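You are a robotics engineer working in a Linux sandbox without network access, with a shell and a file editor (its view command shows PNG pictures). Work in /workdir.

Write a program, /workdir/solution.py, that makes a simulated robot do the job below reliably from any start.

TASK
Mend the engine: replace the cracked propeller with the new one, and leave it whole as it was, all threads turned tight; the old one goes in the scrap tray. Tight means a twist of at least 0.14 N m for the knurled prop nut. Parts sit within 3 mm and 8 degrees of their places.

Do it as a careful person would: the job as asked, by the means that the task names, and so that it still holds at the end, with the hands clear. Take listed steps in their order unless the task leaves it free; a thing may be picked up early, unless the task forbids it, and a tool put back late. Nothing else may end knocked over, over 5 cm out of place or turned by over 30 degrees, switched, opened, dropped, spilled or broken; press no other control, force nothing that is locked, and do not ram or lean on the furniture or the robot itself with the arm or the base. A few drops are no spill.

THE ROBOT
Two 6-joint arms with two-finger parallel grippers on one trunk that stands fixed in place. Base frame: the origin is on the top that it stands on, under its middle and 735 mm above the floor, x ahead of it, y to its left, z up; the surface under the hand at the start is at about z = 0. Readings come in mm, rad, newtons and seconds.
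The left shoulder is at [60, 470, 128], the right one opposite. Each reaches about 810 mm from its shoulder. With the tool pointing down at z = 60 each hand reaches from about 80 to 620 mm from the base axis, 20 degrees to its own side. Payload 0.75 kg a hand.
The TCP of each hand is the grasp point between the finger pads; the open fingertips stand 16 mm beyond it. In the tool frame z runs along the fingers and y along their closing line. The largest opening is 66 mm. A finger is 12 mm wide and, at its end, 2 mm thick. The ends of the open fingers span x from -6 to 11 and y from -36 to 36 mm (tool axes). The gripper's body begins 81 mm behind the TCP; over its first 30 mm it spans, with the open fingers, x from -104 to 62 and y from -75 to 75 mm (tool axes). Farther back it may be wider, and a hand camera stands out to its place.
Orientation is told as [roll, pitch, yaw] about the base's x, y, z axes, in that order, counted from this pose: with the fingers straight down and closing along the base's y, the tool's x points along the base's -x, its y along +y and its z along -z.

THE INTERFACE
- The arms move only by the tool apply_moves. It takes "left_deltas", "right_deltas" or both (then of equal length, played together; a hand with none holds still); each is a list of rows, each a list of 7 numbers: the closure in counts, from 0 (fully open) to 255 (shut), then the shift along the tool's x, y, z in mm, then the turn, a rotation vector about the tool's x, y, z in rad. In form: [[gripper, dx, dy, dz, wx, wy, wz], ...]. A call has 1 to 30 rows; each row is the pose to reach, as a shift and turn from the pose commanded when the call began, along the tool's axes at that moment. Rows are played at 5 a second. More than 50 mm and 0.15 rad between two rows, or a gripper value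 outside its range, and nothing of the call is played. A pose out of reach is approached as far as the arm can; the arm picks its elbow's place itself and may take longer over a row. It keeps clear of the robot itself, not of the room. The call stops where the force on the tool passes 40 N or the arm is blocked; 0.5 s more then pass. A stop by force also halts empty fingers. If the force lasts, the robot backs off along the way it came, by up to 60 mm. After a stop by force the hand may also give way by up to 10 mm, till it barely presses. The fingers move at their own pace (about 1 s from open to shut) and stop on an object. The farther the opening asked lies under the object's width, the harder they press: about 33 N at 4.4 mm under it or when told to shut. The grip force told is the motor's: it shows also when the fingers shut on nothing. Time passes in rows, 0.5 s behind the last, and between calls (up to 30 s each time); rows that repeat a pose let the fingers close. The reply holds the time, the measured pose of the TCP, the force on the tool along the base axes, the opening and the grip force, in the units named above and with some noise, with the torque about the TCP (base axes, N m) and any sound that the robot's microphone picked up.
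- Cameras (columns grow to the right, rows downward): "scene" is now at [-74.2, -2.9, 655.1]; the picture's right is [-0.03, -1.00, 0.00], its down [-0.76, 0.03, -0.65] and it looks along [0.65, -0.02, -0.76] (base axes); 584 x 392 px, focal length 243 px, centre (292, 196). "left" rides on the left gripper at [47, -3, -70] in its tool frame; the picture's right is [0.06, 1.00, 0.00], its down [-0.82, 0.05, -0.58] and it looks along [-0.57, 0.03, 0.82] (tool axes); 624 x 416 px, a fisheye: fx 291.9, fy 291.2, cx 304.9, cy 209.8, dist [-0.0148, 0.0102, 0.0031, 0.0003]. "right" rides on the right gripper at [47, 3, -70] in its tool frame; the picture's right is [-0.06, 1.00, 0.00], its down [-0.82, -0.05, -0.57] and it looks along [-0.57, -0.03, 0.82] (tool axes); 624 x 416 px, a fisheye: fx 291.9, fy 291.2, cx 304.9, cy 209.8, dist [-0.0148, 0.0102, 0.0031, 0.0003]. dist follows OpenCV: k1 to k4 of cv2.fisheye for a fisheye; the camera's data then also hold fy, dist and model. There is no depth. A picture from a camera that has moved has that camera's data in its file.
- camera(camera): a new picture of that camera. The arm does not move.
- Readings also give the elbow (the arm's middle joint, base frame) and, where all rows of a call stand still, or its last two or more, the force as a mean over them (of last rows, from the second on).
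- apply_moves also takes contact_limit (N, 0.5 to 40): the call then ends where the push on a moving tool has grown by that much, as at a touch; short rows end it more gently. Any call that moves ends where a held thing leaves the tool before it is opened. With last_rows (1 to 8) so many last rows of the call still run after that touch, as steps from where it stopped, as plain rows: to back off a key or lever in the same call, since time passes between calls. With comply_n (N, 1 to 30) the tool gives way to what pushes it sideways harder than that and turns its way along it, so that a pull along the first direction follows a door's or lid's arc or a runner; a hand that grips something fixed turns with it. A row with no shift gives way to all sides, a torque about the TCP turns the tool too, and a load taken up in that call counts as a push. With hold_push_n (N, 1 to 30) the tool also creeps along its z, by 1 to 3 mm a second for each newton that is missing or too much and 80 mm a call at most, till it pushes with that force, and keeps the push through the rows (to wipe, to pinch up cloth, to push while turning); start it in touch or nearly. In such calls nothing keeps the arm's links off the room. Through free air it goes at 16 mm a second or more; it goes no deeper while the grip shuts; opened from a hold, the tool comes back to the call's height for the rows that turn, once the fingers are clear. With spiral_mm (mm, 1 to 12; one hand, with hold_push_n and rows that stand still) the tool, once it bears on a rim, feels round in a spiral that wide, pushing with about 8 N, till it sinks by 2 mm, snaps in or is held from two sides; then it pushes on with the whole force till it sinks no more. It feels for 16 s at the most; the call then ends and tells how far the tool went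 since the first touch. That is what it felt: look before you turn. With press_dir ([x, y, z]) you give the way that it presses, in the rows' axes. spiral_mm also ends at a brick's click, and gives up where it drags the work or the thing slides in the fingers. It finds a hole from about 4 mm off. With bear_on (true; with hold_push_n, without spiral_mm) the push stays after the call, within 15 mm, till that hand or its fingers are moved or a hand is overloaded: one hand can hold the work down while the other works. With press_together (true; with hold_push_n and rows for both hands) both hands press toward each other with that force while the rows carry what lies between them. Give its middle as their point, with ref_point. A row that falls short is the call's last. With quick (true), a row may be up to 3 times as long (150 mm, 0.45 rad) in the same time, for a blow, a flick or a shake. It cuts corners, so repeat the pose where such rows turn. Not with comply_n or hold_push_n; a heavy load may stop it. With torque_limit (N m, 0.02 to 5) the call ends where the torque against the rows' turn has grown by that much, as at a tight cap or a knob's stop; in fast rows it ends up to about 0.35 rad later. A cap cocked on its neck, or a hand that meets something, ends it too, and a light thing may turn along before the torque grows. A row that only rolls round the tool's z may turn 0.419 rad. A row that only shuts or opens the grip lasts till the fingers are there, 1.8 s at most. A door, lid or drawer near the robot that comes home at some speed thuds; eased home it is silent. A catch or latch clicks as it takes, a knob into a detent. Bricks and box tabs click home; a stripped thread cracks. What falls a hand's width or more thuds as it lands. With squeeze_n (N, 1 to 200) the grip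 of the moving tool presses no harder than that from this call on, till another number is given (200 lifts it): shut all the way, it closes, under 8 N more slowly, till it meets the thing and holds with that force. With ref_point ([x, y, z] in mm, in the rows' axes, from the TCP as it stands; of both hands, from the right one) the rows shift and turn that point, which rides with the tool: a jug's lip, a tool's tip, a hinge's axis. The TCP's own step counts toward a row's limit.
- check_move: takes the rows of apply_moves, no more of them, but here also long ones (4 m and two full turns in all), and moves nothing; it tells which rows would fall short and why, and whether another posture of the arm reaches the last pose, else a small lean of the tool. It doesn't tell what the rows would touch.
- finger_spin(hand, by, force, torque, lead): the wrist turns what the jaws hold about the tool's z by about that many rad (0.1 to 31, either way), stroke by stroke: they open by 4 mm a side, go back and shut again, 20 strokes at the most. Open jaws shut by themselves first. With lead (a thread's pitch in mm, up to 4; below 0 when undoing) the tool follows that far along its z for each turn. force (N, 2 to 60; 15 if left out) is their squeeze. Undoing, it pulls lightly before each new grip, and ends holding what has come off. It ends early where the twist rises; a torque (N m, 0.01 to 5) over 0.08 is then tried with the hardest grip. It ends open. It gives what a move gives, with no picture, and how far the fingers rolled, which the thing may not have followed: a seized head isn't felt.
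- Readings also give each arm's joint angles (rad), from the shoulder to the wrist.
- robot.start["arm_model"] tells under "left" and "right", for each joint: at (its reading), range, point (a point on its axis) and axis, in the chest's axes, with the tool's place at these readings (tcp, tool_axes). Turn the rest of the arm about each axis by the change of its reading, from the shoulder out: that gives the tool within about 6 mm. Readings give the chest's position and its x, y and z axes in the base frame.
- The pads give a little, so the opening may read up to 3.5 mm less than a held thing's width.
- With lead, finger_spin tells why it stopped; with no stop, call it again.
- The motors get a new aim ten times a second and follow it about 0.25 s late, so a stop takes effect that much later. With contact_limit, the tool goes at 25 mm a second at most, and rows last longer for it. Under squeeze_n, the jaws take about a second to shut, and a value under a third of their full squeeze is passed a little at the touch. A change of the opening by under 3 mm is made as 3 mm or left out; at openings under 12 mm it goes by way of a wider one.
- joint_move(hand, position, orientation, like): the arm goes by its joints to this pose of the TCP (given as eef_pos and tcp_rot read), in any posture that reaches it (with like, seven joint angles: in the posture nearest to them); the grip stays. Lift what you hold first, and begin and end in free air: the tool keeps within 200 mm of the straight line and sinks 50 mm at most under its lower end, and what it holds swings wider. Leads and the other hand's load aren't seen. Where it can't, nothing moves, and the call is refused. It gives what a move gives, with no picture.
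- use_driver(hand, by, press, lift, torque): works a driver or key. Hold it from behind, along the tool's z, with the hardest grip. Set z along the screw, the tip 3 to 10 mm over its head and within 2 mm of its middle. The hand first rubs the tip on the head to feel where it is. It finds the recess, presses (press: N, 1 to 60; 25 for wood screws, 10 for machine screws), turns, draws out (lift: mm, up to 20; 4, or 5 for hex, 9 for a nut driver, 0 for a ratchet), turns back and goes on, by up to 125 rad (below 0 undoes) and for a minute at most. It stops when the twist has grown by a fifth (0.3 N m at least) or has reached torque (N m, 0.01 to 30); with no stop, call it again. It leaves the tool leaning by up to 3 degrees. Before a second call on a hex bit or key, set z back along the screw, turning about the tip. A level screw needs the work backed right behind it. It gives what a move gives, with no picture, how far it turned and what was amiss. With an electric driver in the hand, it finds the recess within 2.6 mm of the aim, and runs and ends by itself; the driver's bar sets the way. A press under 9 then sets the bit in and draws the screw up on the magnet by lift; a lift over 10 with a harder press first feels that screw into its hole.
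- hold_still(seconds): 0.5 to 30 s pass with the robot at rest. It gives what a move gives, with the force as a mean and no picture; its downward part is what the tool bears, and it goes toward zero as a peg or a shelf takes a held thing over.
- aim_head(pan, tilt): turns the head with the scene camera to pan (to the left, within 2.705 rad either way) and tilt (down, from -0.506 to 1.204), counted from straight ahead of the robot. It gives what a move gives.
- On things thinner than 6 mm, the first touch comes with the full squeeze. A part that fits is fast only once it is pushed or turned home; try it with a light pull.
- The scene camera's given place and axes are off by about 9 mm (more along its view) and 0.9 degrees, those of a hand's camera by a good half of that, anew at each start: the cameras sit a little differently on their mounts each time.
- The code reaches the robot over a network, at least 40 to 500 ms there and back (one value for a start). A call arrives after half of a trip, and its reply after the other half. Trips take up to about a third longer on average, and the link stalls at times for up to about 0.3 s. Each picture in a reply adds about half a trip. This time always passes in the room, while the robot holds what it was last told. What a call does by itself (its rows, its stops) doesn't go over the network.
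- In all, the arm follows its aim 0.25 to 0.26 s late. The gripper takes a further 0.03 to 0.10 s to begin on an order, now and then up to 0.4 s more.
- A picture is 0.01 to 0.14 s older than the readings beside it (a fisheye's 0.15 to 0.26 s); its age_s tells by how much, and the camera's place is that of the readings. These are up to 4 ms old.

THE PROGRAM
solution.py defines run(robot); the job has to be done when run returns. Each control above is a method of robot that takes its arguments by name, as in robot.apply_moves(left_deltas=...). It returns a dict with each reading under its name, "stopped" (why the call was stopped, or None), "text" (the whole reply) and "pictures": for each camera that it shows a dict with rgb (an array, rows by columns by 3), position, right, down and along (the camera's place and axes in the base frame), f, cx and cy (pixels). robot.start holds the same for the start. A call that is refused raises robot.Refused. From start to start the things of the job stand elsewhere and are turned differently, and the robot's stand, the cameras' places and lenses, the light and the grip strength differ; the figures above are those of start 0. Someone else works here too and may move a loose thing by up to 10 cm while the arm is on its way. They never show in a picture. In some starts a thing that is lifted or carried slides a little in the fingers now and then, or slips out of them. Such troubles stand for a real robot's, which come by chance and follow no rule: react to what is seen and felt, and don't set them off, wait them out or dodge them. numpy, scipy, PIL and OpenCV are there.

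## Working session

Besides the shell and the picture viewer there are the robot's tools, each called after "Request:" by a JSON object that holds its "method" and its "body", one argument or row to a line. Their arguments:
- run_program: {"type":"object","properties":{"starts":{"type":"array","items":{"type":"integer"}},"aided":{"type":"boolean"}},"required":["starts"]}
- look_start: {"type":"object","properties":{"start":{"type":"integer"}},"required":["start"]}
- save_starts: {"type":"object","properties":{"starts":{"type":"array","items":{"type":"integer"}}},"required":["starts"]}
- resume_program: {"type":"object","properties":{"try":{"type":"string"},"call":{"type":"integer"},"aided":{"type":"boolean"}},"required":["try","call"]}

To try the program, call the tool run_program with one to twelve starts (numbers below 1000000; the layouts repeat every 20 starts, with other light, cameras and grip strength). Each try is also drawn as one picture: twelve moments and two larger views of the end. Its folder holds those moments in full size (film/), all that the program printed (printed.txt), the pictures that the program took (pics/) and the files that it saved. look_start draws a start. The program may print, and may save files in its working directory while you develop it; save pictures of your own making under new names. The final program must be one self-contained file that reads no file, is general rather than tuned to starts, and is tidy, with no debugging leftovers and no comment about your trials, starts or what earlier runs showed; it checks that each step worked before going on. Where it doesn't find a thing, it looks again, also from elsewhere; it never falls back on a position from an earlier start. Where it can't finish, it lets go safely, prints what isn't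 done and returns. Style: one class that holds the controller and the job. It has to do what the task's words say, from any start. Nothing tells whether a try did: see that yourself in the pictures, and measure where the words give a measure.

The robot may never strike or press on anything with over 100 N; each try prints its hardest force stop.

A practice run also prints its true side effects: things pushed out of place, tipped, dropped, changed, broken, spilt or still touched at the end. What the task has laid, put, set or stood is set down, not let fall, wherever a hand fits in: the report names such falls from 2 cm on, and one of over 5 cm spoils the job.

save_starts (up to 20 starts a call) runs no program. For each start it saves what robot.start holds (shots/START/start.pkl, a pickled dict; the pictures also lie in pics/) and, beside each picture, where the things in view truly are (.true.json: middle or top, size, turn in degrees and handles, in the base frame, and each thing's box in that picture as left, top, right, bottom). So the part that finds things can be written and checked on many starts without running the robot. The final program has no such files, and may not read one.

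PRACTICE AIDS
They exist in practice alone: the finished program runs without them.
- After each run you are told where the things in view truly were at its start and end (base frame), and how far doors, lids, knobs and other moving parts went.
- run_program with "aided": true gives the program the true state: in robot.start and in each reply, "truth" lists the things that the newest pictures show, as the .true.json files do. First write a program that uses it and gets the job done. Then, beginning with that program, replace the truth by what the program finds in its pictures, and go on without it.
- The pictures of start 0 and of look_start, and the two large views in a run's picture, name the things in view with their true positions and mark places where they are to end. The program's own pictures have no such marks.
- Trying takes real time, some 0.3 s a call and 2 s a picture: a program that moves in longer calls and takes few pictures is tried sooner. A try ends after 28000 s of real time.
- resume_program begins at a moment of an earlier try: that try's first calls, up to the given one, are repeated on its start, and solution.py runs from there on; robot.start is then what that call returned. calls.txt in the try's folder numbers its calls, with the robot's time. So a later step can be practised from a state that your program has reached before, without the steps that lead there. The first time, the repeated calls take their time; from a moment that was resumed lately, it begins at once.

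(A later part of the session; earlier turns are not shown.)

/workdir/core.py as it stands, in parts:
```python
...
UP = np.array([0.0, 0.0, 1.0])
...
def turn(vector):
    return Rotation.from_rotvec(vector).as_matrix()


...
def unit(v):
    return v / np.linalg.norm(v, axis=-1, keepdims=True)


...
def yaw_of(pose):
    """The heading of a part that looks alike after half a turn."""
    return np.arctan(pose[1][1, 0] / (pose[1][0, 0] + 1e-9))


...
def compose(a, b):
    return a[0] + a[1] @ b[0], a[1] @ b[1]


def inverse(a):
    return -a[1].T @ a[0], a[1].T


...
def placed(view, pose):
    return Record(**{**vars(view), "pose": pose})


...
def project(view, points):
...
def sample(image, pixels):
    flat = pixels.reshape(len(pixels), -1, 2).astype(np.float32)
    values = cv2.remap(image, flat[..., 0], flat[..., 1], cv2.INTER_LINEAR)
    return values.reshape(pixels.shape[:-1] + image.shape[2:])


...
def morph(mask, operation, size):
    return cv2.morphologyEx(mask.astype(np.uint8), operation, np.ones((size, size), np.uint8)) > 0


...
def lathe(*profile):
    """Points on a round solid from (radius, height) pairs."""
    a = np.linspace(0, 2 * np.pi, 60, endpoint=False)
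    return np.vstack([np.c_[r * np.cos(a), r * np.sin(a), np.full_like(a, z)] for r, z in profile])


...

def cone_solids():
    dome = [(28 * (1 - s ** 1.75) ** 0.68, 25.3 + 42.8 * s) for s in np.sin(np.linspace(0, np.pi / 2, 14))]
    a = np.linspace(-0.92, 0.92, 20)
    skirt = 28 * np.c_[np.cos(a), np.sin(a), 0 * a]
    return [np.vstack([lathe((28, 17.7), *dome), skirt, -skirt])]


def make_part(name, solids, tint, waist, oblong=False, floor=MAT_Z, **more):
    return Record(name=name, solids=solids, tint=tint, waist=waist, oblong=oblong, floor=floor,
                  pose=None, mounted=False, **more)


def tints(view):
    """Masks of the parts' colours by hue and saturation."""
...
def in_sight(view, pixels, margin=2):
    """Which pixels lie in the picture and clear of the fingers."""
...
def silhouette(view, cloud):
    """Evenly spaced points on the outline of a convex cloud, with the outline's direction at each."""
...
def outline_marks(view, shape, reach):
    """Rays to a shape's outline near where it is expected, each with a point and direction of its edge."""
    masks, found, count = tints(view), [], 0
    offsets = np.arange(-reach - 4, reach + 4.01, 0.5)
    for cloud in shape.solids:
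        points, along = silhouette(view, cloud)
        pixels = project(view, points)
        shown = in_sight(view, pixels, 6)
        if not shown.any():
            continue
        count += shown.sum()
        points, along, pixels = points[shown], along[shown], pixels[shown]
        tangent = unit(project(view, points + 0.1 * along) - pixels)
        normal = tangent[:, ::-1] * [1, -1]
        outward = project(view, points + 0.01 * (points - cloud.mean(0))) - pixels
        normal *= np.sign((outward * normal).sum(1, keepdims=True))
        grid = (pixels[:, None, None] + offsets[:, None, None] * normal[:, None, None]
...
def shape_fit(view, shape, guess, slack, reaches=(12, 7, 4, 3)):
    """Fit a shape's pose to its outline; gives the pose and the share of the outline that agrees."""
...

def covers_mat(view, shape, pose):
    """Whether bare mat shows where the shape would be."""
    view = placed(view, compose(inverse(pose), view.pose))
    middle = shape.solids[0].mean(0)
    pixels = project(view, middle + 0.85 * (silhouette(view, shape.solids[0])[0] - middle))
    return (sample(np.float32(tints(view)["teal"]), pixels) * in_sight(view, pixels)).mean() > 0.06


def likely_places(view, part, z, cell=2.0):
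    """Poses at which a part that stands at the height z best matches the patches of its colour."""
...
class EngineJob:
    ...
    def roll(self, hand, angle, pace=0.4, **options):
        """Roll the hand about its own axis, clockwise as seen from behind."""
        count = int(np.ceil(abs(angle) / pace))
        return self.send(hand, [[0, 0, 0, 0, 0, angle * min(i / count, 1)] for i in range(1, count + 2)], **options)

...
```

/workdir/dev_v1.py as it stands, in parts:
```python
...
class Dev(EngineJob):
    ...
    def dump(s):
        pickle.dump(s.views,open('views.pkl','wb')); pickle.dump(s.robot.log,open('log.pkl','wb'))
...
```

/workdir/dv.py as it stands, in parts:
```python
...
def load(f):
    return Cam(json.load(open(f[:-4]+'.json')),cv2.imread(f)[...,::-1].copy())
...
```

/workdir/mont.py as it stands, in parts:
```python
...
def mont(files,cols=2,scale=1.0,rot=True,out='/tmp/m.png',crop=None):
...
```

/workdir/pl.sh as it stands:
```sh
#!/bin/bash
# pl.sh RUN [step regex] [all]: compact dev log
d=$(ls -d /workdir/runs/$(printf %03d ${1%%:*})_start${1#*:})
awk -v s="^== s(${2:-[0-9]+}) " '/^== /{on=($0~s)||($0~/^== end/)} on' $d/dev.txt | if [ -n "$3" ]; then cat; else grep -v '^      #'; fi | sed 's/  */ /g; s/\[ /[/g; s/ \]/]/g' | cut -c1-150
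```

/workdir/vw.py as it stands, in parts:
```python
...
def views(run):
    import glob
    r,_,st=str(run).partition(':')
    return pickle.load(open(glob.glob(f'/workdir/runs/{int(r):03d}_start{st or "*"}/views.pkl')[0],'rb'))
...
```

View /tmp/m.png

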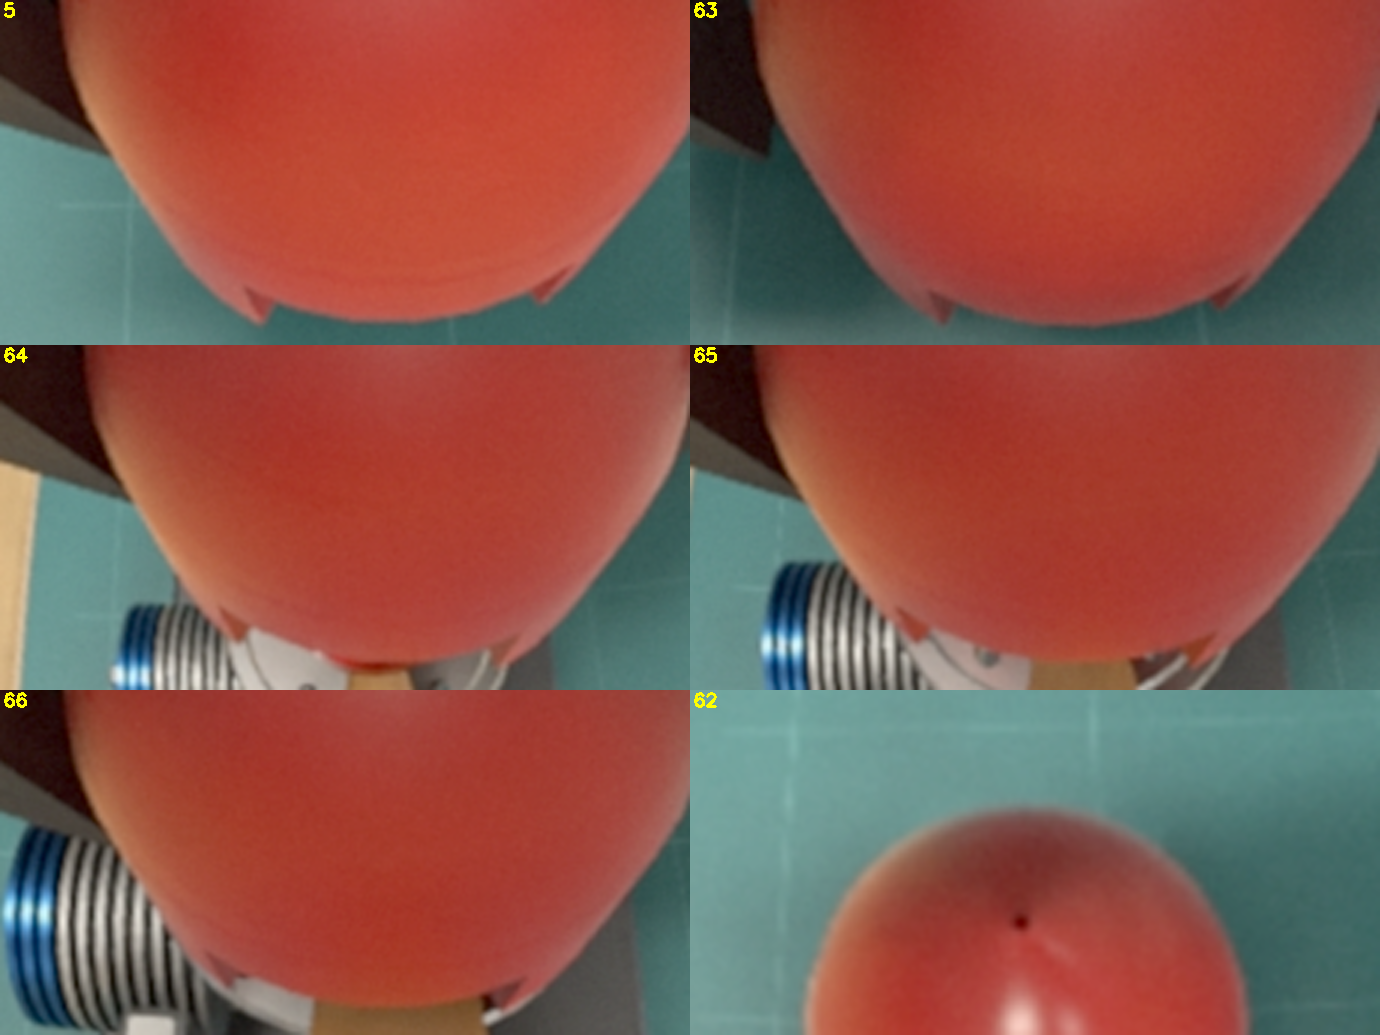

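```bash
cd /workdir; cp core.py core_v3.py; python - <<'E'
s=open('core.py').read()
def rep(a,b):
    global s
    assert s.count(a)>=1,a
    s=s.replace(a,b)
def between(a,b,new):
    global s
    i=s.index(a); j=s.index(b,i)
    s=s[:i]+new+s[j:]
between('def cone_solids','def make_part','''def cone_solids():
    """The dome of the spinner cone, and the two skirts between its slots for the blades."""
    dome = [(28 * (1 - s ** 1.75) ** 0.68, 25.3 + 42.8 * s) for s in np.sin(np.linspace(0, np.pi / 2, 14))]
    skirt = np.array([(28 * np.cos(a), 28 * np.sin(a), z) for a in np.linspace(-0.93, 0.93, 20) for z in (0, 17.7)])
    return [lathe((28, 17.7), *dome), skirt, skirt * [-1, 1, 1]]


''')
rep('''    for cloud in shape.solids:
        points, along = silhouette(view, cloud)
        pixels = project(view, points)
        shown = in_sight(view, pixels, 6)
''','''    outlines = [silhouette(view, cloud) for cloud in shape.solids]
    polygons = [np.float32(project(view, points)) for points, _ in outlines]
    for cloud, (points, along), polygon in zip(shape.solids, outlines, polygons):
        pixels = project(view, points)
        shown = in_sight(view, pixels, 6)
        for other in polygons:
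            if other is not polygon:
                shown &= [cv2.pointPolygonTest(other, tuple(pixel), True) < 0.3 for pixel in pixels]
''')
rep('''def covers_mat(''','''def slots_turned(view, pose):
    """The cone's pose, turned so that its skirts match the picture; as it was if they show too small."""
    view = placed(view, compose(inverse(pose), view.pose))
    angles = np.radians(np.arange(0, 360, 0.5))
    normals = np.c_[np.cos(angles), np.sin(angles), np.zeros_like(angles)]
    pixels = project(view, 26.8 * normals)
    arch = np.linalg.norm(project(view, 28 * normals + 17.7 * UP) - pixels, axis=1)
    shown = ((unit((view.pose[0] - 26.8 * normals)[:, :2]) * normals[:, :2]).sum(1) > 0.14) & in_sight(view, pixels)
    if shown.sum() < 100 or arch[shown].min() < 8:
        return pose
    red = sample(np.float32(tints(view)["red"]), pixels[shown]) - 0.5
    yaws = np.radians(np.arange(-90, 90, 0.5))
    scores = np.sign(np.abs(np.cos(angles[shown] - yaws[:, None])) - 0.627) @ red
    best = yaws[scores > scores.max() - 3]
    return pose[0], pose[1] @ turn(UP * np.angle(np.exp(2j * best).sum()) / 2)


def covers_mat(''')
open('core.py','w').write(s)
E
cat > /tmp/a.py <<'E'
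import sys; sys.path.insert(0,'/workdir')
from vw import *
import re
cone=make_part('c',cone_solids(),'red',25)
for st in (5,6,7,10,14,16):
    V=views('23:%d'%st); J=pickle.load(open('/workdir/runs/023_start%d/s6.pkl'%st,'rb')); mount=J['right'].mount
    T=[(int(m.group(1)),np.array(m.group(2).split(),float)) for m in re.finditer(r'TRUE #(\d+) spinner cone \[(.*?)\]',open('/workdir/runs/023_start%d/dev.txt'%st).read())]
    for i,v in enumerate(V):
        if v.holding=='spinner cone' and i<67:
            near=Record(**{**vars(v),'pose':mount,'fingers':()})
            t=time.time()
            p,sup=shape_fit(near,cone,v.hold,[6,1,6,.015,.06,0],(24,14,8,4,3))
            p=slots_turned(near,p)
            p,sup=shape_fit(near,cone,p,[2,1,2,.015,.06,0],(4,3))
            p=slots_turned(near,p)
            w=compose(v.tool,p); tr=[x for n,x in T if n<=v.n][-1]
            print(st,i,p[0],'mid',(w[0]+34*w[1][:,2])[:2],'z%.1f y%.1f'%(w[0][2],np.degrees(yaw_of(w))),np.degrees(w[1][:2,2]),'%.2f'%sup,'true',tr)
print(time.time()-t)
E
python /tmp/a.py
```

```text
5 5 [ 1.2 -0.  19.5] mid [ -78.9 -279.9] z56.4 y0.2 [-0.4 -1.6] 0.66 true [ -79. -279.   56.    0.    1.]
5 64 [ 0.  -0.1 22.7] mid [-42.   -4.5] z180.7 y-18.2 [-0.5  0.9] 0.47 true [-42.  -6. 182.  -8.   0.]
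5 65 [ 0.6 -0.1 20.9] mid [-41.7  -6.2] z143.9 y-0.5 [ 0.1 -2.2] 0.58 true [-41.  -6. 143.  -8.   1.]
5 66 [ 1.   0.4 21. ] mid [-41.7  -3.4] z106.8 y-15.2 [0.8 1.6] 0.66 true [-41.  -3. 106.  -6.   2.]
6 5 [ 2.1 -0.1 20.7] mid [ -80.1 -279.6] z55.6 y0.6 [-0.5 -2.4] 0.75 true [ -80. -279.   55.    0.    2.]
6 63 [-1.8 -1.1 24.1] mid [-47.4 -10.8] z179.1 y-87.8 [-2.   2.3] 0.55 true [-47. -14. 182.  -3.   0.]
6 64 [ 0.6 -0.  21. ] mid [-45.3 -19.1] z144.1 y-30.4 [-0.2 -4.7] 0.57 true [-45. -19. 142.  -4.   4.]
6 65 [ 0.9  0.2 21.2] mid [-45.6 -13.6] z106.9 y-3.5 [0.4 0.5] 0.68 true [-45. -13. 107.  -3.   1.]
7 5 [ 0.9 -0.2 21.7] mid [ -79.5 -280.2] z57.7 y7.8 [-1.1 -2.6] 0.72 true [ -84. -278.   56.   -2.    2.]
7 62 [ 0.9 -0.1 22.9] mid [-42.8  -7.3] z177.5 y-87.2 [0.1 3.1] 0.54 true [-42.  -9. 180.  -2.   0.]
7 63 [ 2.  -0.  20.6] mid [-45.9 -13.8] z143.0 y7.7 [-0.1 -4.6] 0.58 true [-45. -12. 141.  -3.   4.]
7 64 [ 2.9  0.4 20.9] mid [-45.3  -8.9] z106.7 y-6.1 [0.3 1.4] 0.64 true [-45.  -8. 107.  -8.   1.]
10 5 [ 2.3 -0.  20.4] mid [ -78.1 -277.9] z55.3 y0.1 [-0.6 -1.6] 0.71 true [ -78. -278.   55.    0.    1.]
10 66 [ 0.6 -0.3 24.7] mid [-44.2  -4.9] z177.8 y-15.9 [-1.1  2.2] 0.56 true [-44.  -8. 180.  -2.   1.]
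14 5 [ 0.9  0.  19. ] mid [ -77.7 -280.8] z55.5 y9.8 [-0.8 -2.5] 0.71 true [ -78. -280.   55.    1.    2.]
16 5 [ 0.5  0.  18.9] mid [ -79.  -281.2] z56.7 y0.3 [-0.6 -1.7] 0.74 true [ -79. -281.   56.    0.    1.]
16 64 [-1.6 -1.4 23.9] mid [-47.1  -7.5] z177.5 y88.2 [-1.7  1.1] 0.51 true [-47. -11. 180.   0.   0.]
16 65 [ 0.8 -0.1 20.9] mid [-45.4 -13.7] z145.1 y-0.4 [ 0.5 -3.3] 0.64 true [-45. -13. 145.  -2.   2.]
16 66 [ 4.3 -0.8 20.9] mid [10.8 56.7] z103.1 y-89.7 [15.  -0.6] 0.44 true [ 13.  57.  92. -84.  25.]
0.11859846115112305
```

```bash
cd /workdir; cat > /tmp/a.py <<'E'
import sys; sys.path.insert(0,'/workdir')
from vw import *
cone=make_part('c',cone_solids(),'red',25)
ims=[]
for st,i in ((16,64),(16,65)):
    V=views('23:%d'%st); J=pickle.load(open('/workdir/runs/023_start%d/s6.pkl'%st,'rb')); mount=J['right'].mount
    v=V[i]; near=Record(**{**vars(v),'pose':mount,'fingers':()})
    p,sup=shape_fit(near,cone,v.hold,[6,1,6,.015,.06,0],(24,14,8,4,3))
    cam=placed(near,compose(inverse(p),near.pose))
    S=3; im=cv2.resize(np.ascontiguousarray(v.rgb[...,::-1]),None,fx=S,fy=S,interpolation=cv2.INTER_CUBIC)
    im=np.uint8(255*(im/255.)**0.7)
    m=cv2.resize(np.uint8(tints(v)['red']),None,fx=S,fy=S,interpolation=0)>0; im[m&~morph(m,cv2.MORPH_ERODE,3)]=(255,255,255)
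    for c in cone.solids:
        for q in project(cam,silhouette(cam,c)[0]): cv2.circle(im,tuple(np.int32((q+.5)*S)),2,(0,255,0),-1)
    for q in project(cam,lathe((26.8,0))): cv2.circle(im,tuple(np.int32((q+.5)*S)),2,(0,255,255),-1)
    ims.append(np.ascontiguousarray(im[::-1,::-1][30*S:330*S,200*S:430*S]))
mont(ims,2)
E
python /tmp/a.py
```

```text
(no output)
```

View /tmp/m.png

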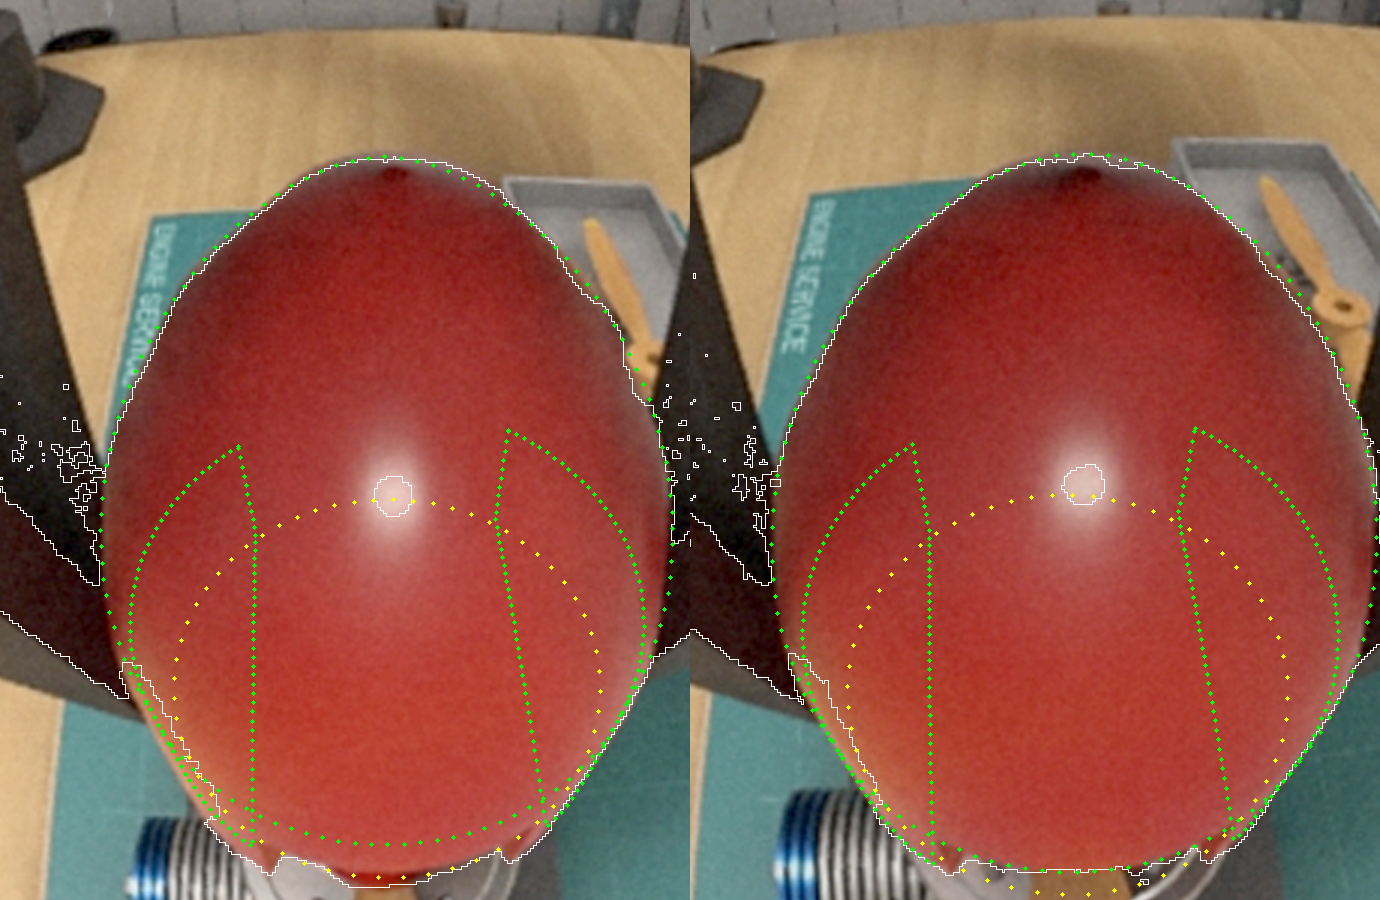

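```bash
cd /workdir; cat > /tmp/a.py <<'E'
import re,sys,numpy as np
for st in range(5,17):
    L=open('/workdir/runs/023_start%d/dev.txt'%st).read().split('\n'); step=''; out=[]; yaw=None; op=None
    for l in L:
        if l.startswith('=='):
            step=l.split()[1]
            if step in('s1','s10'): out.append('|')
        if step not in('s1','s10'): continue
        m=re.match(r'\s+TRUE #(\d+) spinner cone \[(.*?)\]',l)
        if m:
            v=np.array(m.group(2).split(),float)
            if yaw is None or abs(v[3]-yaw)>=2: out.append('y%d@z%d'%(v[3],v[2])); yaw=v[3]
        m=re.match(r'\s+#(\d+) r \[(.*?)\].* op (\S+)',l)
        if m:
            o=float(m.group(3))
            if o<60 and (op is None or abs(o-op)>0.6): out.append('op%.1f@z%.0f'%(o,float(m.group(2).split()[2])))
            op=o if o>60 or op is None or abs(o-op)>0.6 else op
    print(st,' '.join(out)[:200])
E
python /tmp/a.py
```

```text
5 | op54.8@z126 y0@z113 | op51.6@z32 y-7@z174 op50.8@z175 op53.2@z150 op54.0@z150
6 | op54.9@z127 y0@z113 y-2@z35 | op51.5@z33 y0@z173 y-3@z182 y-5@z155 op54.1@z151 op54.9@z150 y-3@z136
7 | op54.9@z127 y-1@z106 | op51.0@z32 y-3@z161 op53.7@z150 op54.9@z150 y-8@z148 op54.3@z106
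8 | op54.8@z126 y1@z111 | op51.8@z33 y3@z173 y1@z181 op54.2@z150 op55.0@z105
9 | op54.7@z125 y1@z115 y-1@z35 | op51.1@z32 op54.1@z151 op54.7@z148
10 | op54.9@z126 y0@z115 | op51.1@z34 y-2@z180 op54.2@z150 op54.9@z150 y1@z106
11 | op54.7@z127 y0@z109 | op51.8@z32 op54.1@z151 op54.7@z149
12 | op54.7@z125 y0@z106 | op51.5@z33 y-2@z162 op53.1@z151 op54.7@z150 y0@z115
13 | op54.8@z123 y0@z113 | op51.2@z32 y-2@z166 op53.8@z151 op54.8@z149
14 | op54.9@z125 y0@z106 | op51.6@z32 y2@z174 op53.4@z152 op54.9@z152 y4@z111
15 | op54.7@z125 y0@z106 op51.2@z180 | op51.2@z34 op52.4@z152 op54.7@z151
16 | op54.8@z125 y0@z110 | op51.3@z33 y-2@z154 op53.7@z150 op54.8@z148 y-19@z154 y-21@z151 y-23@z136 y-29@z138 y-51@z150 y-56@z153 y-58@z153 y-61@z153 y-65@z156 y-68@z158 y-72@z160 y-74@z154 y-78@z156 y-
```

```bash
cd /workdir; cat > /tmp/a.py <<'E'
import sys; sys.path.insert(0,'/workdir')
from vw import *
cone=make_part('c',cone_solids(),'red',25)
ims=[]
for st,i in ((5,5),(10,5),(16,5),(5,65),(5,66),(16,65),(7,63),(7,64)):
    V=views('23:%d'%st); J=pickle.load(open('/workdir/runs/023_start%d/s6.pkl'%st,'rb')); mount=J['right'].mount
    v=V[i]; near=Record(**{**vars(v),'pose':mount,'fingers':()})
    p,sup=shape_fit(near,cone,v.hold,[6,1,6,.015,.06,0],(24,14,8,4,3))
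    cam=placed(near,compose(inverse(p),near.pose))
    res=12; X,Y=np.meshgrid(np.arange(-28,28,1/res),-np.arange(10,32,1/res))
    im=sample(v.rgb,project(cam,np.stack([X,Y,0*X],-1)))
    im=np.ascontiguousarray(np.uint8(255*(im[...,::-1]/255.)**0.7))
    for q in lathe((28,0),(25,0)): cv2.circle(im,(int((q[0]+28)*res),int((-q[1]-10)*res)),1,(0,255,255),-1)
    for x in (-16.8,-15,15,16.8): cv2.line(im,(int((x+28)*res),200),(int((x+28)*res),260),(0,255,0),1)
    cv2.putText(im,'%d:%d'%(st,i),(3,16),0,0.6,(0,255,255),2)
    ims.append(im)
mont(ims,2)
E
python /tmp/a.py
```

```text
(no output)
```

View /tmp/m.png

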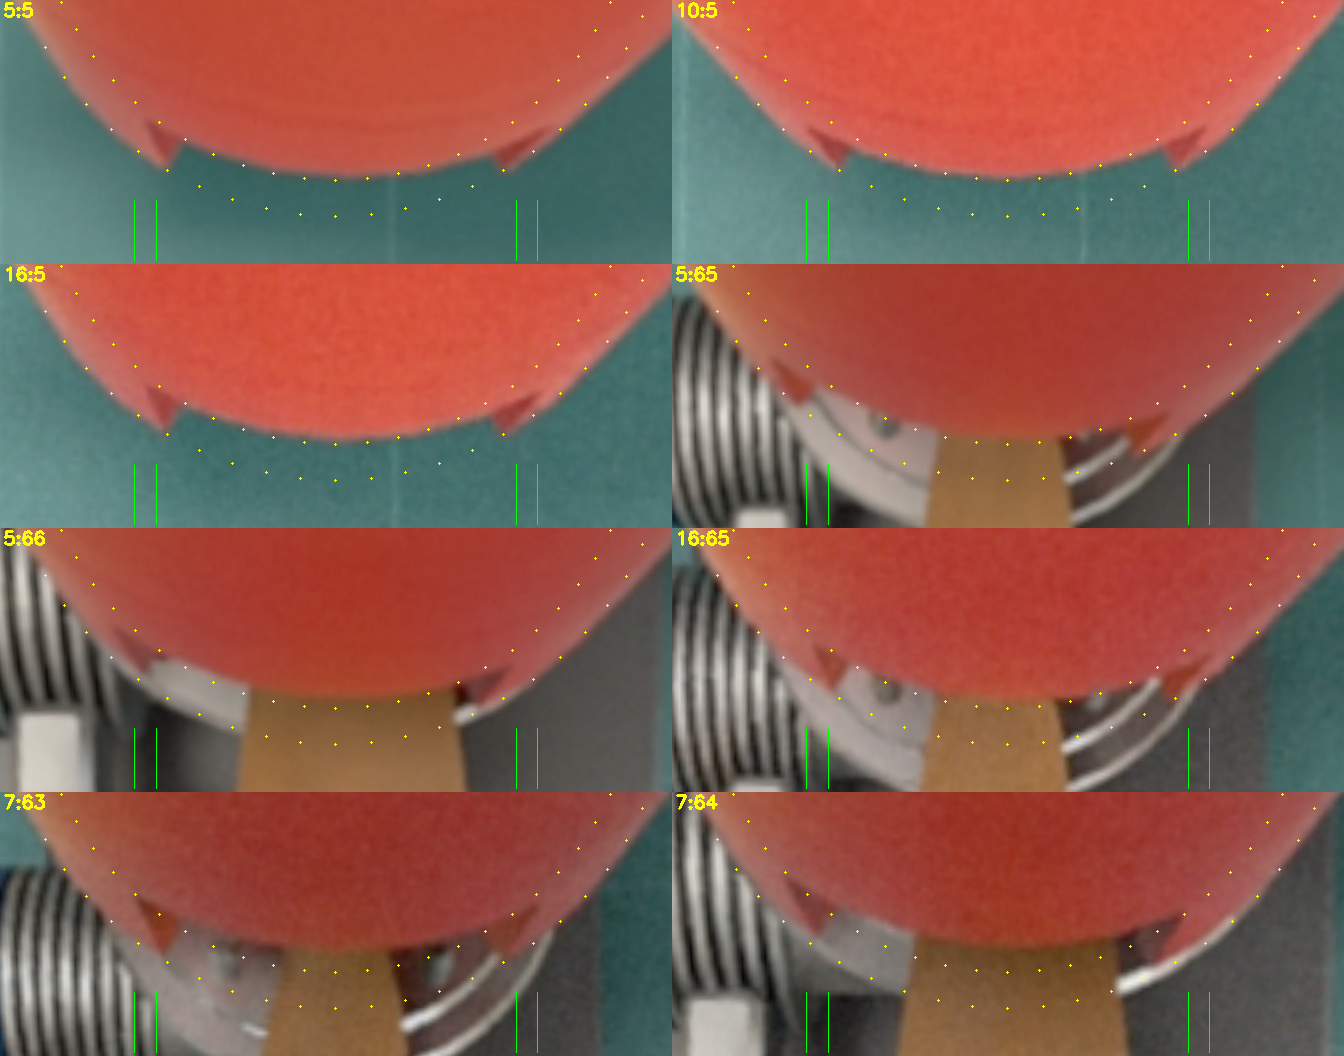

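```bash
cd /workdir; python - <<'E'
s=open('core.py').read()
def rep(a,b):
    global s
    assert s.count(a)>=1,a
    s=s.replace(a,b)
def between(a,b,new):
    global s
    i=s.index(a); j=s.index(b,i)
    s=s[:i]+new+s[j:]
rep('''    skirt = np.array([(28 * np.cos(a), 28 * np.sin(a), z) for a in np.linspace(-0.93, 0.93, 20) for z in (0, 17.7)])
''','''    skirt = np.array([(28 * np.cos(a), 28 * np.sin(a), z) for a in np.radians(range(-60, 61, 6)) for z in (0, 17.7)])
''')
between('def slots_turned','def covers_mat','''def slots_turned(view, pose, most):
    """The cone's pose in a close view, turned by at most so many degrees until its skirts' ends match."""
    view = placed(view, compose(inverse(pose), view.pose))
    angles = np.radians(np.arange(360))
    normals = np.c_[np.cos(angles), np.sin(angles), 0 * angles]
    pixels = project(view, normals[:, None] * np.linspace(26, 27.3, 4)[:, None])
    red, green, _ = np.moveaxis(sample(view.rgb.astype(np.float32), pixels).mean(1), 1, 0)
    redness = (red - green) / (red + green + 20)
    facing = (unit((view.pose[0] - 27 * normals)[:, :2]) * normals[:, :2]).sum(1) > 0.2
    rise = sum(np.roll(redness, -k) - np.roll(redness, k) for k in (1, 2, 3)) * facing * in_sight(view, pixels[:, 0])
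    turns = np.arange(-most, most + 1)
    scores = sum(rise[(turns + half - 60) % 360] - rise[(turns + half + 60) % 360] for half in (0, 180))
    return pose[0], pose[1] @ turn(UP * np.radians(turns[scores.argmax()]) * (scores.max() > 0.3))


''')
open('core.py','w').write(s)
E
cat > /tmp/a.py <<'E'
import sys; sys.path.insert(0,'/workdir')
from vw import *
import re
cone=make_part('c',cone_solids(),'red',25)
for st in range(5,17):
    V=views('23:%d'%st); J=pickle.load(open('/workdir/runs/023_start%d/s6.pkl'%st,'rb')); mount=J['right'].mount
    T=[(int(m.group(1)),np.array(m.group(2).split(),float)) for m in re.finditer(r'TRUE #(\d+) spinner cone \[(.*?)\]',open('/workdir/runs/023_start%d/dev.txt'%st).read())]
    out=[]; hold=None
    for i,v in enumerate(V):
        if v.holding=='spinner cone' and not(st==16 and i>65):
            near=Record(**{**vars(v),'pose':mount,'fingers':()})
            if not V[i-1].holding: hold=v.hold
            p,sup=shape_fit(near,cone,hold,[6,1,6,.015,.06,0],(24,14,8,4,3))
            p=slots_turned(near,p,15)
            p,sup=shape_fit(near,cone,p,[2,1,2,.015,.06,0],(4,3))
            hold=p=slots_turned(near,p,4)
            w=compose(v.tool,p); tr=[x for n,x in T if n<=v.n][-1]
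            out.append('%s y%.0f/%.0f t%.0f/%.0f'%(np.int32(np.round(np.r_[(w[0]+34*w[1][:,2])[:2],w[0][2]]-tr[:3])),np.degrees(yaw_of(w)),tr[3],np.degrees(np.linalg.norm(w[1][:2,2])),tr[4]))
    print(st,' | '.join(out))
E
python /tmp/a.py
```

```text
5 [ 0 -1  0] y0/0 t2/1 | [ 0  2 -1] y-8/-8 t1/0 | [-1  0  1] y-8/-8 t2/1 | [-1  0  1] y-5/-6 t2/2
6 [ 0 -1  1] y-0/0 t3/2 | [-1  3 -3] y-3/-3 t4/0 | [0 0 2] y-5/-4 t5/4 | [-1 -1  0] y-4/-3 t1/1
7 [ 4 -2  2] y-1/-2 t3/2 | [-1  1 -2] y-0/-2 t3/0 | [-1 -2  2] y-2/-3 t4/4 | [ 0 -1  0] y-5/-8 t1/1
8 [-5  2  1] y-0/1 t3/2 | [-1  3 -2] y-1/1 t2/0 | [-1  0  1] y0/1 t3/3 | [ 0  1 -1] y1/2 t0/0
9 [-5  1  0] y1/1 t2/1 | [ 0  3 -3] y-1/-1 t3/1 | [-1 -1  2] y-1/0 t5/4 | [0 0 0] y-2/-2 t0/1
10 [0 0 0] y0/0 t2/1 | [ 0  3 -2] y-3/-2 t3/1 | [-1 -1  1] y-3/-3 t3/2 | [0 1 0] y-1/-1 t1/1
11 [0 0 2] y-0/0 t3/3 | [ 0  2 -1] y-0/0 t1/0 | [-1 -1  0] y-1/-1 t1/1 | [0 0 0] y-1/-1 t1/1
12 [-4  1  1] y-0/1 t3/2 | [ 0  2 -2] y-0/1 t1/0 | [0 0 1] y-3/-2 t2/1 | [0 1 0] y-2/0 t1/1
13 [ 0 -1  1] y1/0 t3/2 | [ 0  3 -2] y-1/0 t3/0 | [-1 -1  1] y-3/-3 t4/3 | [0 0 0] y-2/-2 t1/1
14 [ 0 -1  0] y1/1 t3/2 | [ 0  1 -1] y1/2 t1/0 | [ 0 -1  0] y4/3 t2/1 | [0 0 0] y4/4 t1/1
15 [1 2 0] y2/0 t2/3 | [ 0  2 -2] y1/0 t2/0 | [0 0 0] y-1/-1 t3/2 | [ 0  0 -2] y-1/0 t1/1
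16 [0 0 1] y-1/0 t2/1 | [ 0  3 -2] y0/0 t2/0 | [ 0 -1  0] y-2/-2 t3/2
```

```bash
cd /workdir
cat > /tmp/e.py <<'E'
import sys; sys.path.insert(0,'/workdir')
from vw import *
import re
from multiprocessing import Pool
def one(st):
    V=views('23:%d'%st); J=pickle.load(open('/workdir/runs/023_start%d/s6.pkl'%st,'rb'))
    stand=J['stand']; cone=make_part('c',cone_solids(),'red',25,seat=106.); out=[]
    L=open('/workdir/runs/023_start%d/dev.txt'%st).read()
    n1=int(re.search(r'#(\d+) None \[.heard: pop',L).group(1))
    for i,v in enumerate(V[:66]):
        if not v.sure or v.tool[0][2]<160 or (12<i<20) or 50<i<60: continue
        crown=cone if v.n<n1 else J['backplate']
        for g in likely_places(v,stand,12):
            g=shape_fit(v,stand,g,[8,8,0,0,0,.08])[0]
            p,s=shape_fit(v,crown,(np.r_[g[0][:2],106.],g[1]),[2,2,0,0,0,0],(7,4,3,2.5))
            pl,a=shape_fit(v,stand,(np.r_[p[0][:2],12.],g[1]),[.7,.7,0,0,0,.06])
            t=v.stand[0] if v.stand else np.array([-40,0,12.])
            out.append((st,i,np.linalg.norm((p[0]-t)[:2]),s,a,covers_mat(v,stand,pl),np.degrees(yaw_of(pl)),bool(v.holding)))
    return out
with Pool(2) as P: R=np.array(sum(P.map(one,[5,8,11,12,13,16]),[]),float)
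pickle.dump(R,open('/tmp/R.pkl','wb'))
np.set_printoptions(precision=2)
ok=(R[:,5]==0)
F=R[ok&(R[:,2]>4)]; print('false',len(F)); print(F[np.argsort(-F[:,3]-F[:,4])][:14])
T=R[ok&(R[:,2]<=4)]; print('true',len(T),np.percentile(T[:,3],[5,25,50]),np.percentile(T[:,4],[5,25,50]))
E
time python /tmp/e.py
```

```text
false 278
[[  8.    50.   324.93   0.     0.94   0.     0.25   0.  ]
 [ 13.    38.   319.52   0.     0.92   0.     0.09   1.  ]
 [  8.    38.   325.14   0.     0.91   0.     0.07   0.  ]
 [ 13.    50.   320.06   0.     0.89   0.     0.28   1.  ]
 [ 13.    44.   319.32   0.     0.88   0.     0.09   1.  ]
 [  8.    44.   324.75   0.     0.84   0.    -0.03   0.  ]
 [ 13.     1.   313.85   0.     0.82   0.     0.27   0.  ]
 [ 16.    61.   328.16   0.     0.81   0.    -0.83   0.  ]
 [ 11.    41.    11.82   0.26   0.54   0.     0.66   1.  ]
 [ 12.    36.   315.79   0.     0.8    0.     0.38   1.  ]
 [ 12.    43.   317.82   0.     0.8    0.     0.48   1.  ]
 [ 13.     7.   317.51   0.     0.79   0.    -0.09   0.  ]
 [ 13.    38.   346.55   0.     0.79   0.   -89.64   1.  ]
 [ 13.    44.   346.31   0.     0.78   0.   -89.52   1.  ]]
true 132 [0.25 0.42 0.68] [0.41 0.57 0.65]
real	0m43.343s
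user	1m21.064s
sys	0m2.254s
```

```bash
cd /workdir; python - <<'E'
import pickle,numpy as np
np.set_printoptions(precision=2,suppress=True)
R=pickle.load(open('/tmp/R.pkl','rb')); ok=(R[:,5]==0)
F=R[ok&(R[:,2]>4)]; print(F[np.argsort(-F[:,3])][:14])
T=R[ok&(R[:,2]<=4)]
for c,a in ((.33,.12),(.45,.35),(.5,.4)): print(c,a,'false',((F[:,3]>=c)&(F[:,4]>=a)).sum(),'true views',len({(r[0],r[1]) for r in T if r[3]>=c and r[4]>=a}),'of',len({(r[0],r[1]) for r in R}))
print(T[T[:,1]==3])
E
```

```text
[[ 16.    65.   331.79   0.34   0.3    0.    88.55   1.  ]
 [ 13.    34.    10.16   0.32   0.4    0.     0.9    0.  ]
 [ 11.    41.    11.82   0.26   0.54   0.     0.66   1.  ]
 [  8.    32.   202.81   0.26   0.43   0.     0.33   0.  ]
 [ 11.    35.     7.05   0.24   0.5    0.     0.64   1.  ]
 [  5.    47.    11.91   0.21   0.53   0.     0.4    1.  ]
 [ 12.    42.     6.12   0.2    0.55   0.     0.64   1.  ]
 [ 16.    41.     5.68   0.2    0.49   0.     1.1    1.  ]
 [  5.    25.   200.52   0.2    0.5    0.     0.16   0.  ]
 [ 12.    48.    12.69   0.19   0.57   0.     0.51   1.  ]
 [ 11.    25.   204.82   0.19   0.5    0.     0.05   0.  ]
 [ 12.    42.    15.34   0.19   0.52   0.     0.46   1.  ]
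 [  8.    25.   200.56   0.19   0.53   0.     0.24   0.  ]
 [ 13.    50.     6.84   0.19   0.49   0.     0.23   1.  ]]
0.33 0.12 false 1 true views 95 of 141
0.45 0.35 false 0 true views 84 of 141
0.5 0.4 false 0 true views 83 of 141
[[ 5.    3.    2.49  0.84  0.6   0.    0.03  0.  ]
 [ 5.    3.    2.68  0.8   0.6   0.    0.06  0.  ]
 [ 8.    3.    2.48  0.9   0.71  0.    0.13  0.  ]
 [ 8.    3.    2.51  0.9   0.72  0.    0.12  0.  ]
 [11.    3.    2.27  0.86  0.71  0.   -0.12  0.  ]
 [11.    3.    2.24  0.86  0.71  0.   -0.03  0.  ]
 [12.    3.    2.69  0.88  0.72  0.   -0.24  0.  ]
 [12.    3.    2.68  0.88  0.72  0.   -0.3   0.  ]
 [13.    3.    2.8   0.87  0.72  0.   -0.18  0.  ]
 [13.    3.    2.8   0.87  0.72  0.   -0.14  0.  ]
 [16.    3.    2.23  0.84  0.66  0.    0.12  0.  ]
 [16.    3.    2.22  0.84  0.65  0.    0.09  0.  ]]
```

```bash
cd /workdir; cat > forces.py <<'E'
import re,sys,glob,numpy as np
for run in sys.argv[1:]:
  for d in sorted(glob.glob('/workdir/runs/%03d_*'%int(run)),key=lambda d:int(d.split('start')[1])):
    F={};T=[];step='';zs=[];S=[]
    for l in open(d+'/dev.txt'):
        if l.startswith('=='): step=l.split()[1]
        m=re.match(r'\s+#(\d+) . \[(.*?)\] cz(\S+) Fz (\S+) Tz (\S+)',l)
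        if m:
            F.setdefault(step,[]).append((float(m.group(4)),float(m.group(3))))
            if step=='s9': T.append(float(m.group(5)))
        m=re.match(r'\s+TRUE #(\d+) engine stand \[(.*?)\]',l)
        if m: S.append(np.array(m.group(2).split(),float))
    print(d.split('start')[1],' '.join('%s:%.0f/%.0f'%(k,min(x[0] for x in v),max(x[0] for x in v)) for k,v in F.items() if k not in('s0','s11')),'T%.2f'%max(T or [0]),'cz%.0f/%.0f'%(min(x[1] for v in F.values() for x in v),max(x[1] for v in F.values() for x in v)),'standz',max([s[2] for s in S] or [0]),max([s[4] for s in S] or [0]))
E
python forces.py 22 23; ./pl.sh 23:7 1 all | grep -A12 "lower True" | head -16
```

```text
1 s1:-10/16 s2:-4/10 s3:-6/13 s4:-5/16 s5:-6/12 s6:-6/13 s7:-6/8 s8:-7/6 s9:-5/4 s10:-6/29 T0.27 cz-31/17 standz 0 0
2 s1:-13/20 s2:-5/7 s3:-6/12 s4:-6/16 s5:-8/11 s6:-8/12 s7:-6/13 s8:-5/11 s9:-4/5 s10:-5/4 T0.32 cz-11/25 standz 0 0
3 s1:-6/15 s2:-6/7 s3:-8/14 s4:-6/16 s5:-6/10 s6:-6/14 s7:-6/13 s8:-7/16 s9:-5/4 s10:-5/4 T0.36 cz-11/19 standz 0 0
4 s1:-9/22 s2:-6/5 s3:-6/16 s4:-6/19 s5:-7/8 s6:-7/8 s7:-6/8 s8:-6/8 s9:-6/6 s10:-8/26 T0.29 cz-27/17 standz 0 0
5 s1:-6/17 s2:-5/9 s3:-6/13 s4:-5/16 s5:-6/7 s6:-6/10 s7:-5/10 s8:-7/12 s9:-7/6 s10:-6/15 T0.29 cz-13/17 standz 12.0 0.0
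6 s1:-9/14 s2:-6/9 s3:-6/12 s4:-7/11 s5:-6/9 s6:-5/9 s7:-6/10 s8:-6/12 s9:-9/6 s10:-6/20 T0.29 cz-22/15 standz 12.0 0.0
7 s1:-20/18 s2:-7/11 s3:-7/15 s4:-6/17 s5:-8/11 s6:-7/10 s7:-7/8 s8:-7/9 s9:-6/4 s10:-7/23 T0.31 cz-30/22 standz 12.0 0.0
8 s1:-12/11 s2:-5/9 s3:-5/11 s4:-6/12 s5:-6/8 s6:-8/11 s7:-6/7 s8:-6/8 s9:-4/4 s10:-6/30 T0.29 cz-32/18 standz 12.0 0.0
9 s1:-13/10 s2:-6/6 s3:-6/13 s4:-6/12 s5:-6/9 s6:-6/6 s7:-6/8 s8:-6/8 s9:-5/4 s10:-6/25 T0.31 cz-30/15 standz 12.0 0.0
10 s1:-6/12 s2:-5/8 s3:-5/10 s4:-5/12 s5:-7/11 s6:-6/6 s7:-6/7 s8:-6/10 s9:-4/4 s10:-6/16 T0.29 cz-16/16 standz 12.0 0.0
11 s1:-11/14 s2:-7/8 s3:-7/13 s4:-6/14 s5:-6/9 s6:-7/10 s7:-6/10 s8:-7/11 s9:-6/3 s10:-6/20 T0.30 cz-19/22 standz 12.0 0.0
12 s1:-13/15 s2:-4/9 s3:-6/11 s4:-5/12 s5:-5/8 s6:-8/12 s7:-5/12 s8:-7/11 s9:-4/5 s10:-5/21 T0.28 cz-17/26 standz 12.0 0.0
13 s1:-7/14 s2:-6/11 s3:-7/10 s4:-7/15 s5:-8/10 s6:-6/6 s7:-6/8 s8:-6/9 s9:-10/4 s10:-7/25 T0.28 cz-27/24 standz 12.0 0.0
14 s1:-10/11 s2:-5/10 s3:-5/10 s4:-5/15 s5:-6/10 s6:-6/8 s7:-6/7 s8:-7/7 s9:-5/6 s10:-6/24 T0.29 cz-29/17 standz 12.0 0.0
15 s1:-14/17 s2:-6/6 s3:-7/12 s4:-6/16 s5:-6/10 s6:-7/10 s7:-6/9 s8:-6/12 s9:-5/4 s10:-7/17 T0.35 cz-15/19 standz 12.0 0.0
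16 s1:-6/16 s2:-6/5 s3:-6/13 s4:-6/12 s5:-6/10 s6:-5/7 s7:-6/7 s8:-6/9 s9:-5/8 s10:-7/12 T0.29 cz-26/362 standz 12.0 0.0
 lower True [-40.8 0.3 105.6] goal [-39.9 -0. 105.3] drag 2.5
 #23 r [-40. 1.5 127.2] cz8 Fz 2.0 Tz 0.0 op 54.9 
 #24 r [-40. -0. 105.3] cz13 Fz -10.7 Tz 0.06 op 54.9 
 TRUE #25 engine stand [-44. -2. 12. -1. 0.]
 TRUE #25 spinner cone [-42. -2. 106. -1. 0.]
 TRUE #25 cracked propeller [-42. -2. 109. -1. 0.]
 #25 r [-42.3 -3.4 105.8] cz18 Fz -20.0 Tz 0.08 op 54.9 
 TRUE #26 spinner cone [-40. 2. 115. -2. 1.]
 !! #26 None ['heard: pop']
 #26 r [-39.6 1.5 115.2] cz13 Fz -2.9 Tz 0.0 op 54.9 
 TRUE #27 spinner cone [-40. 1. 121. -2. 1.]
 #27 r [-40. 1. 121.3] cz12 Fz -5.1 Tz 0.01 op 54.9 
 TRUE #28 spinner cone [-41. 1. 125. -2. 1.]
```

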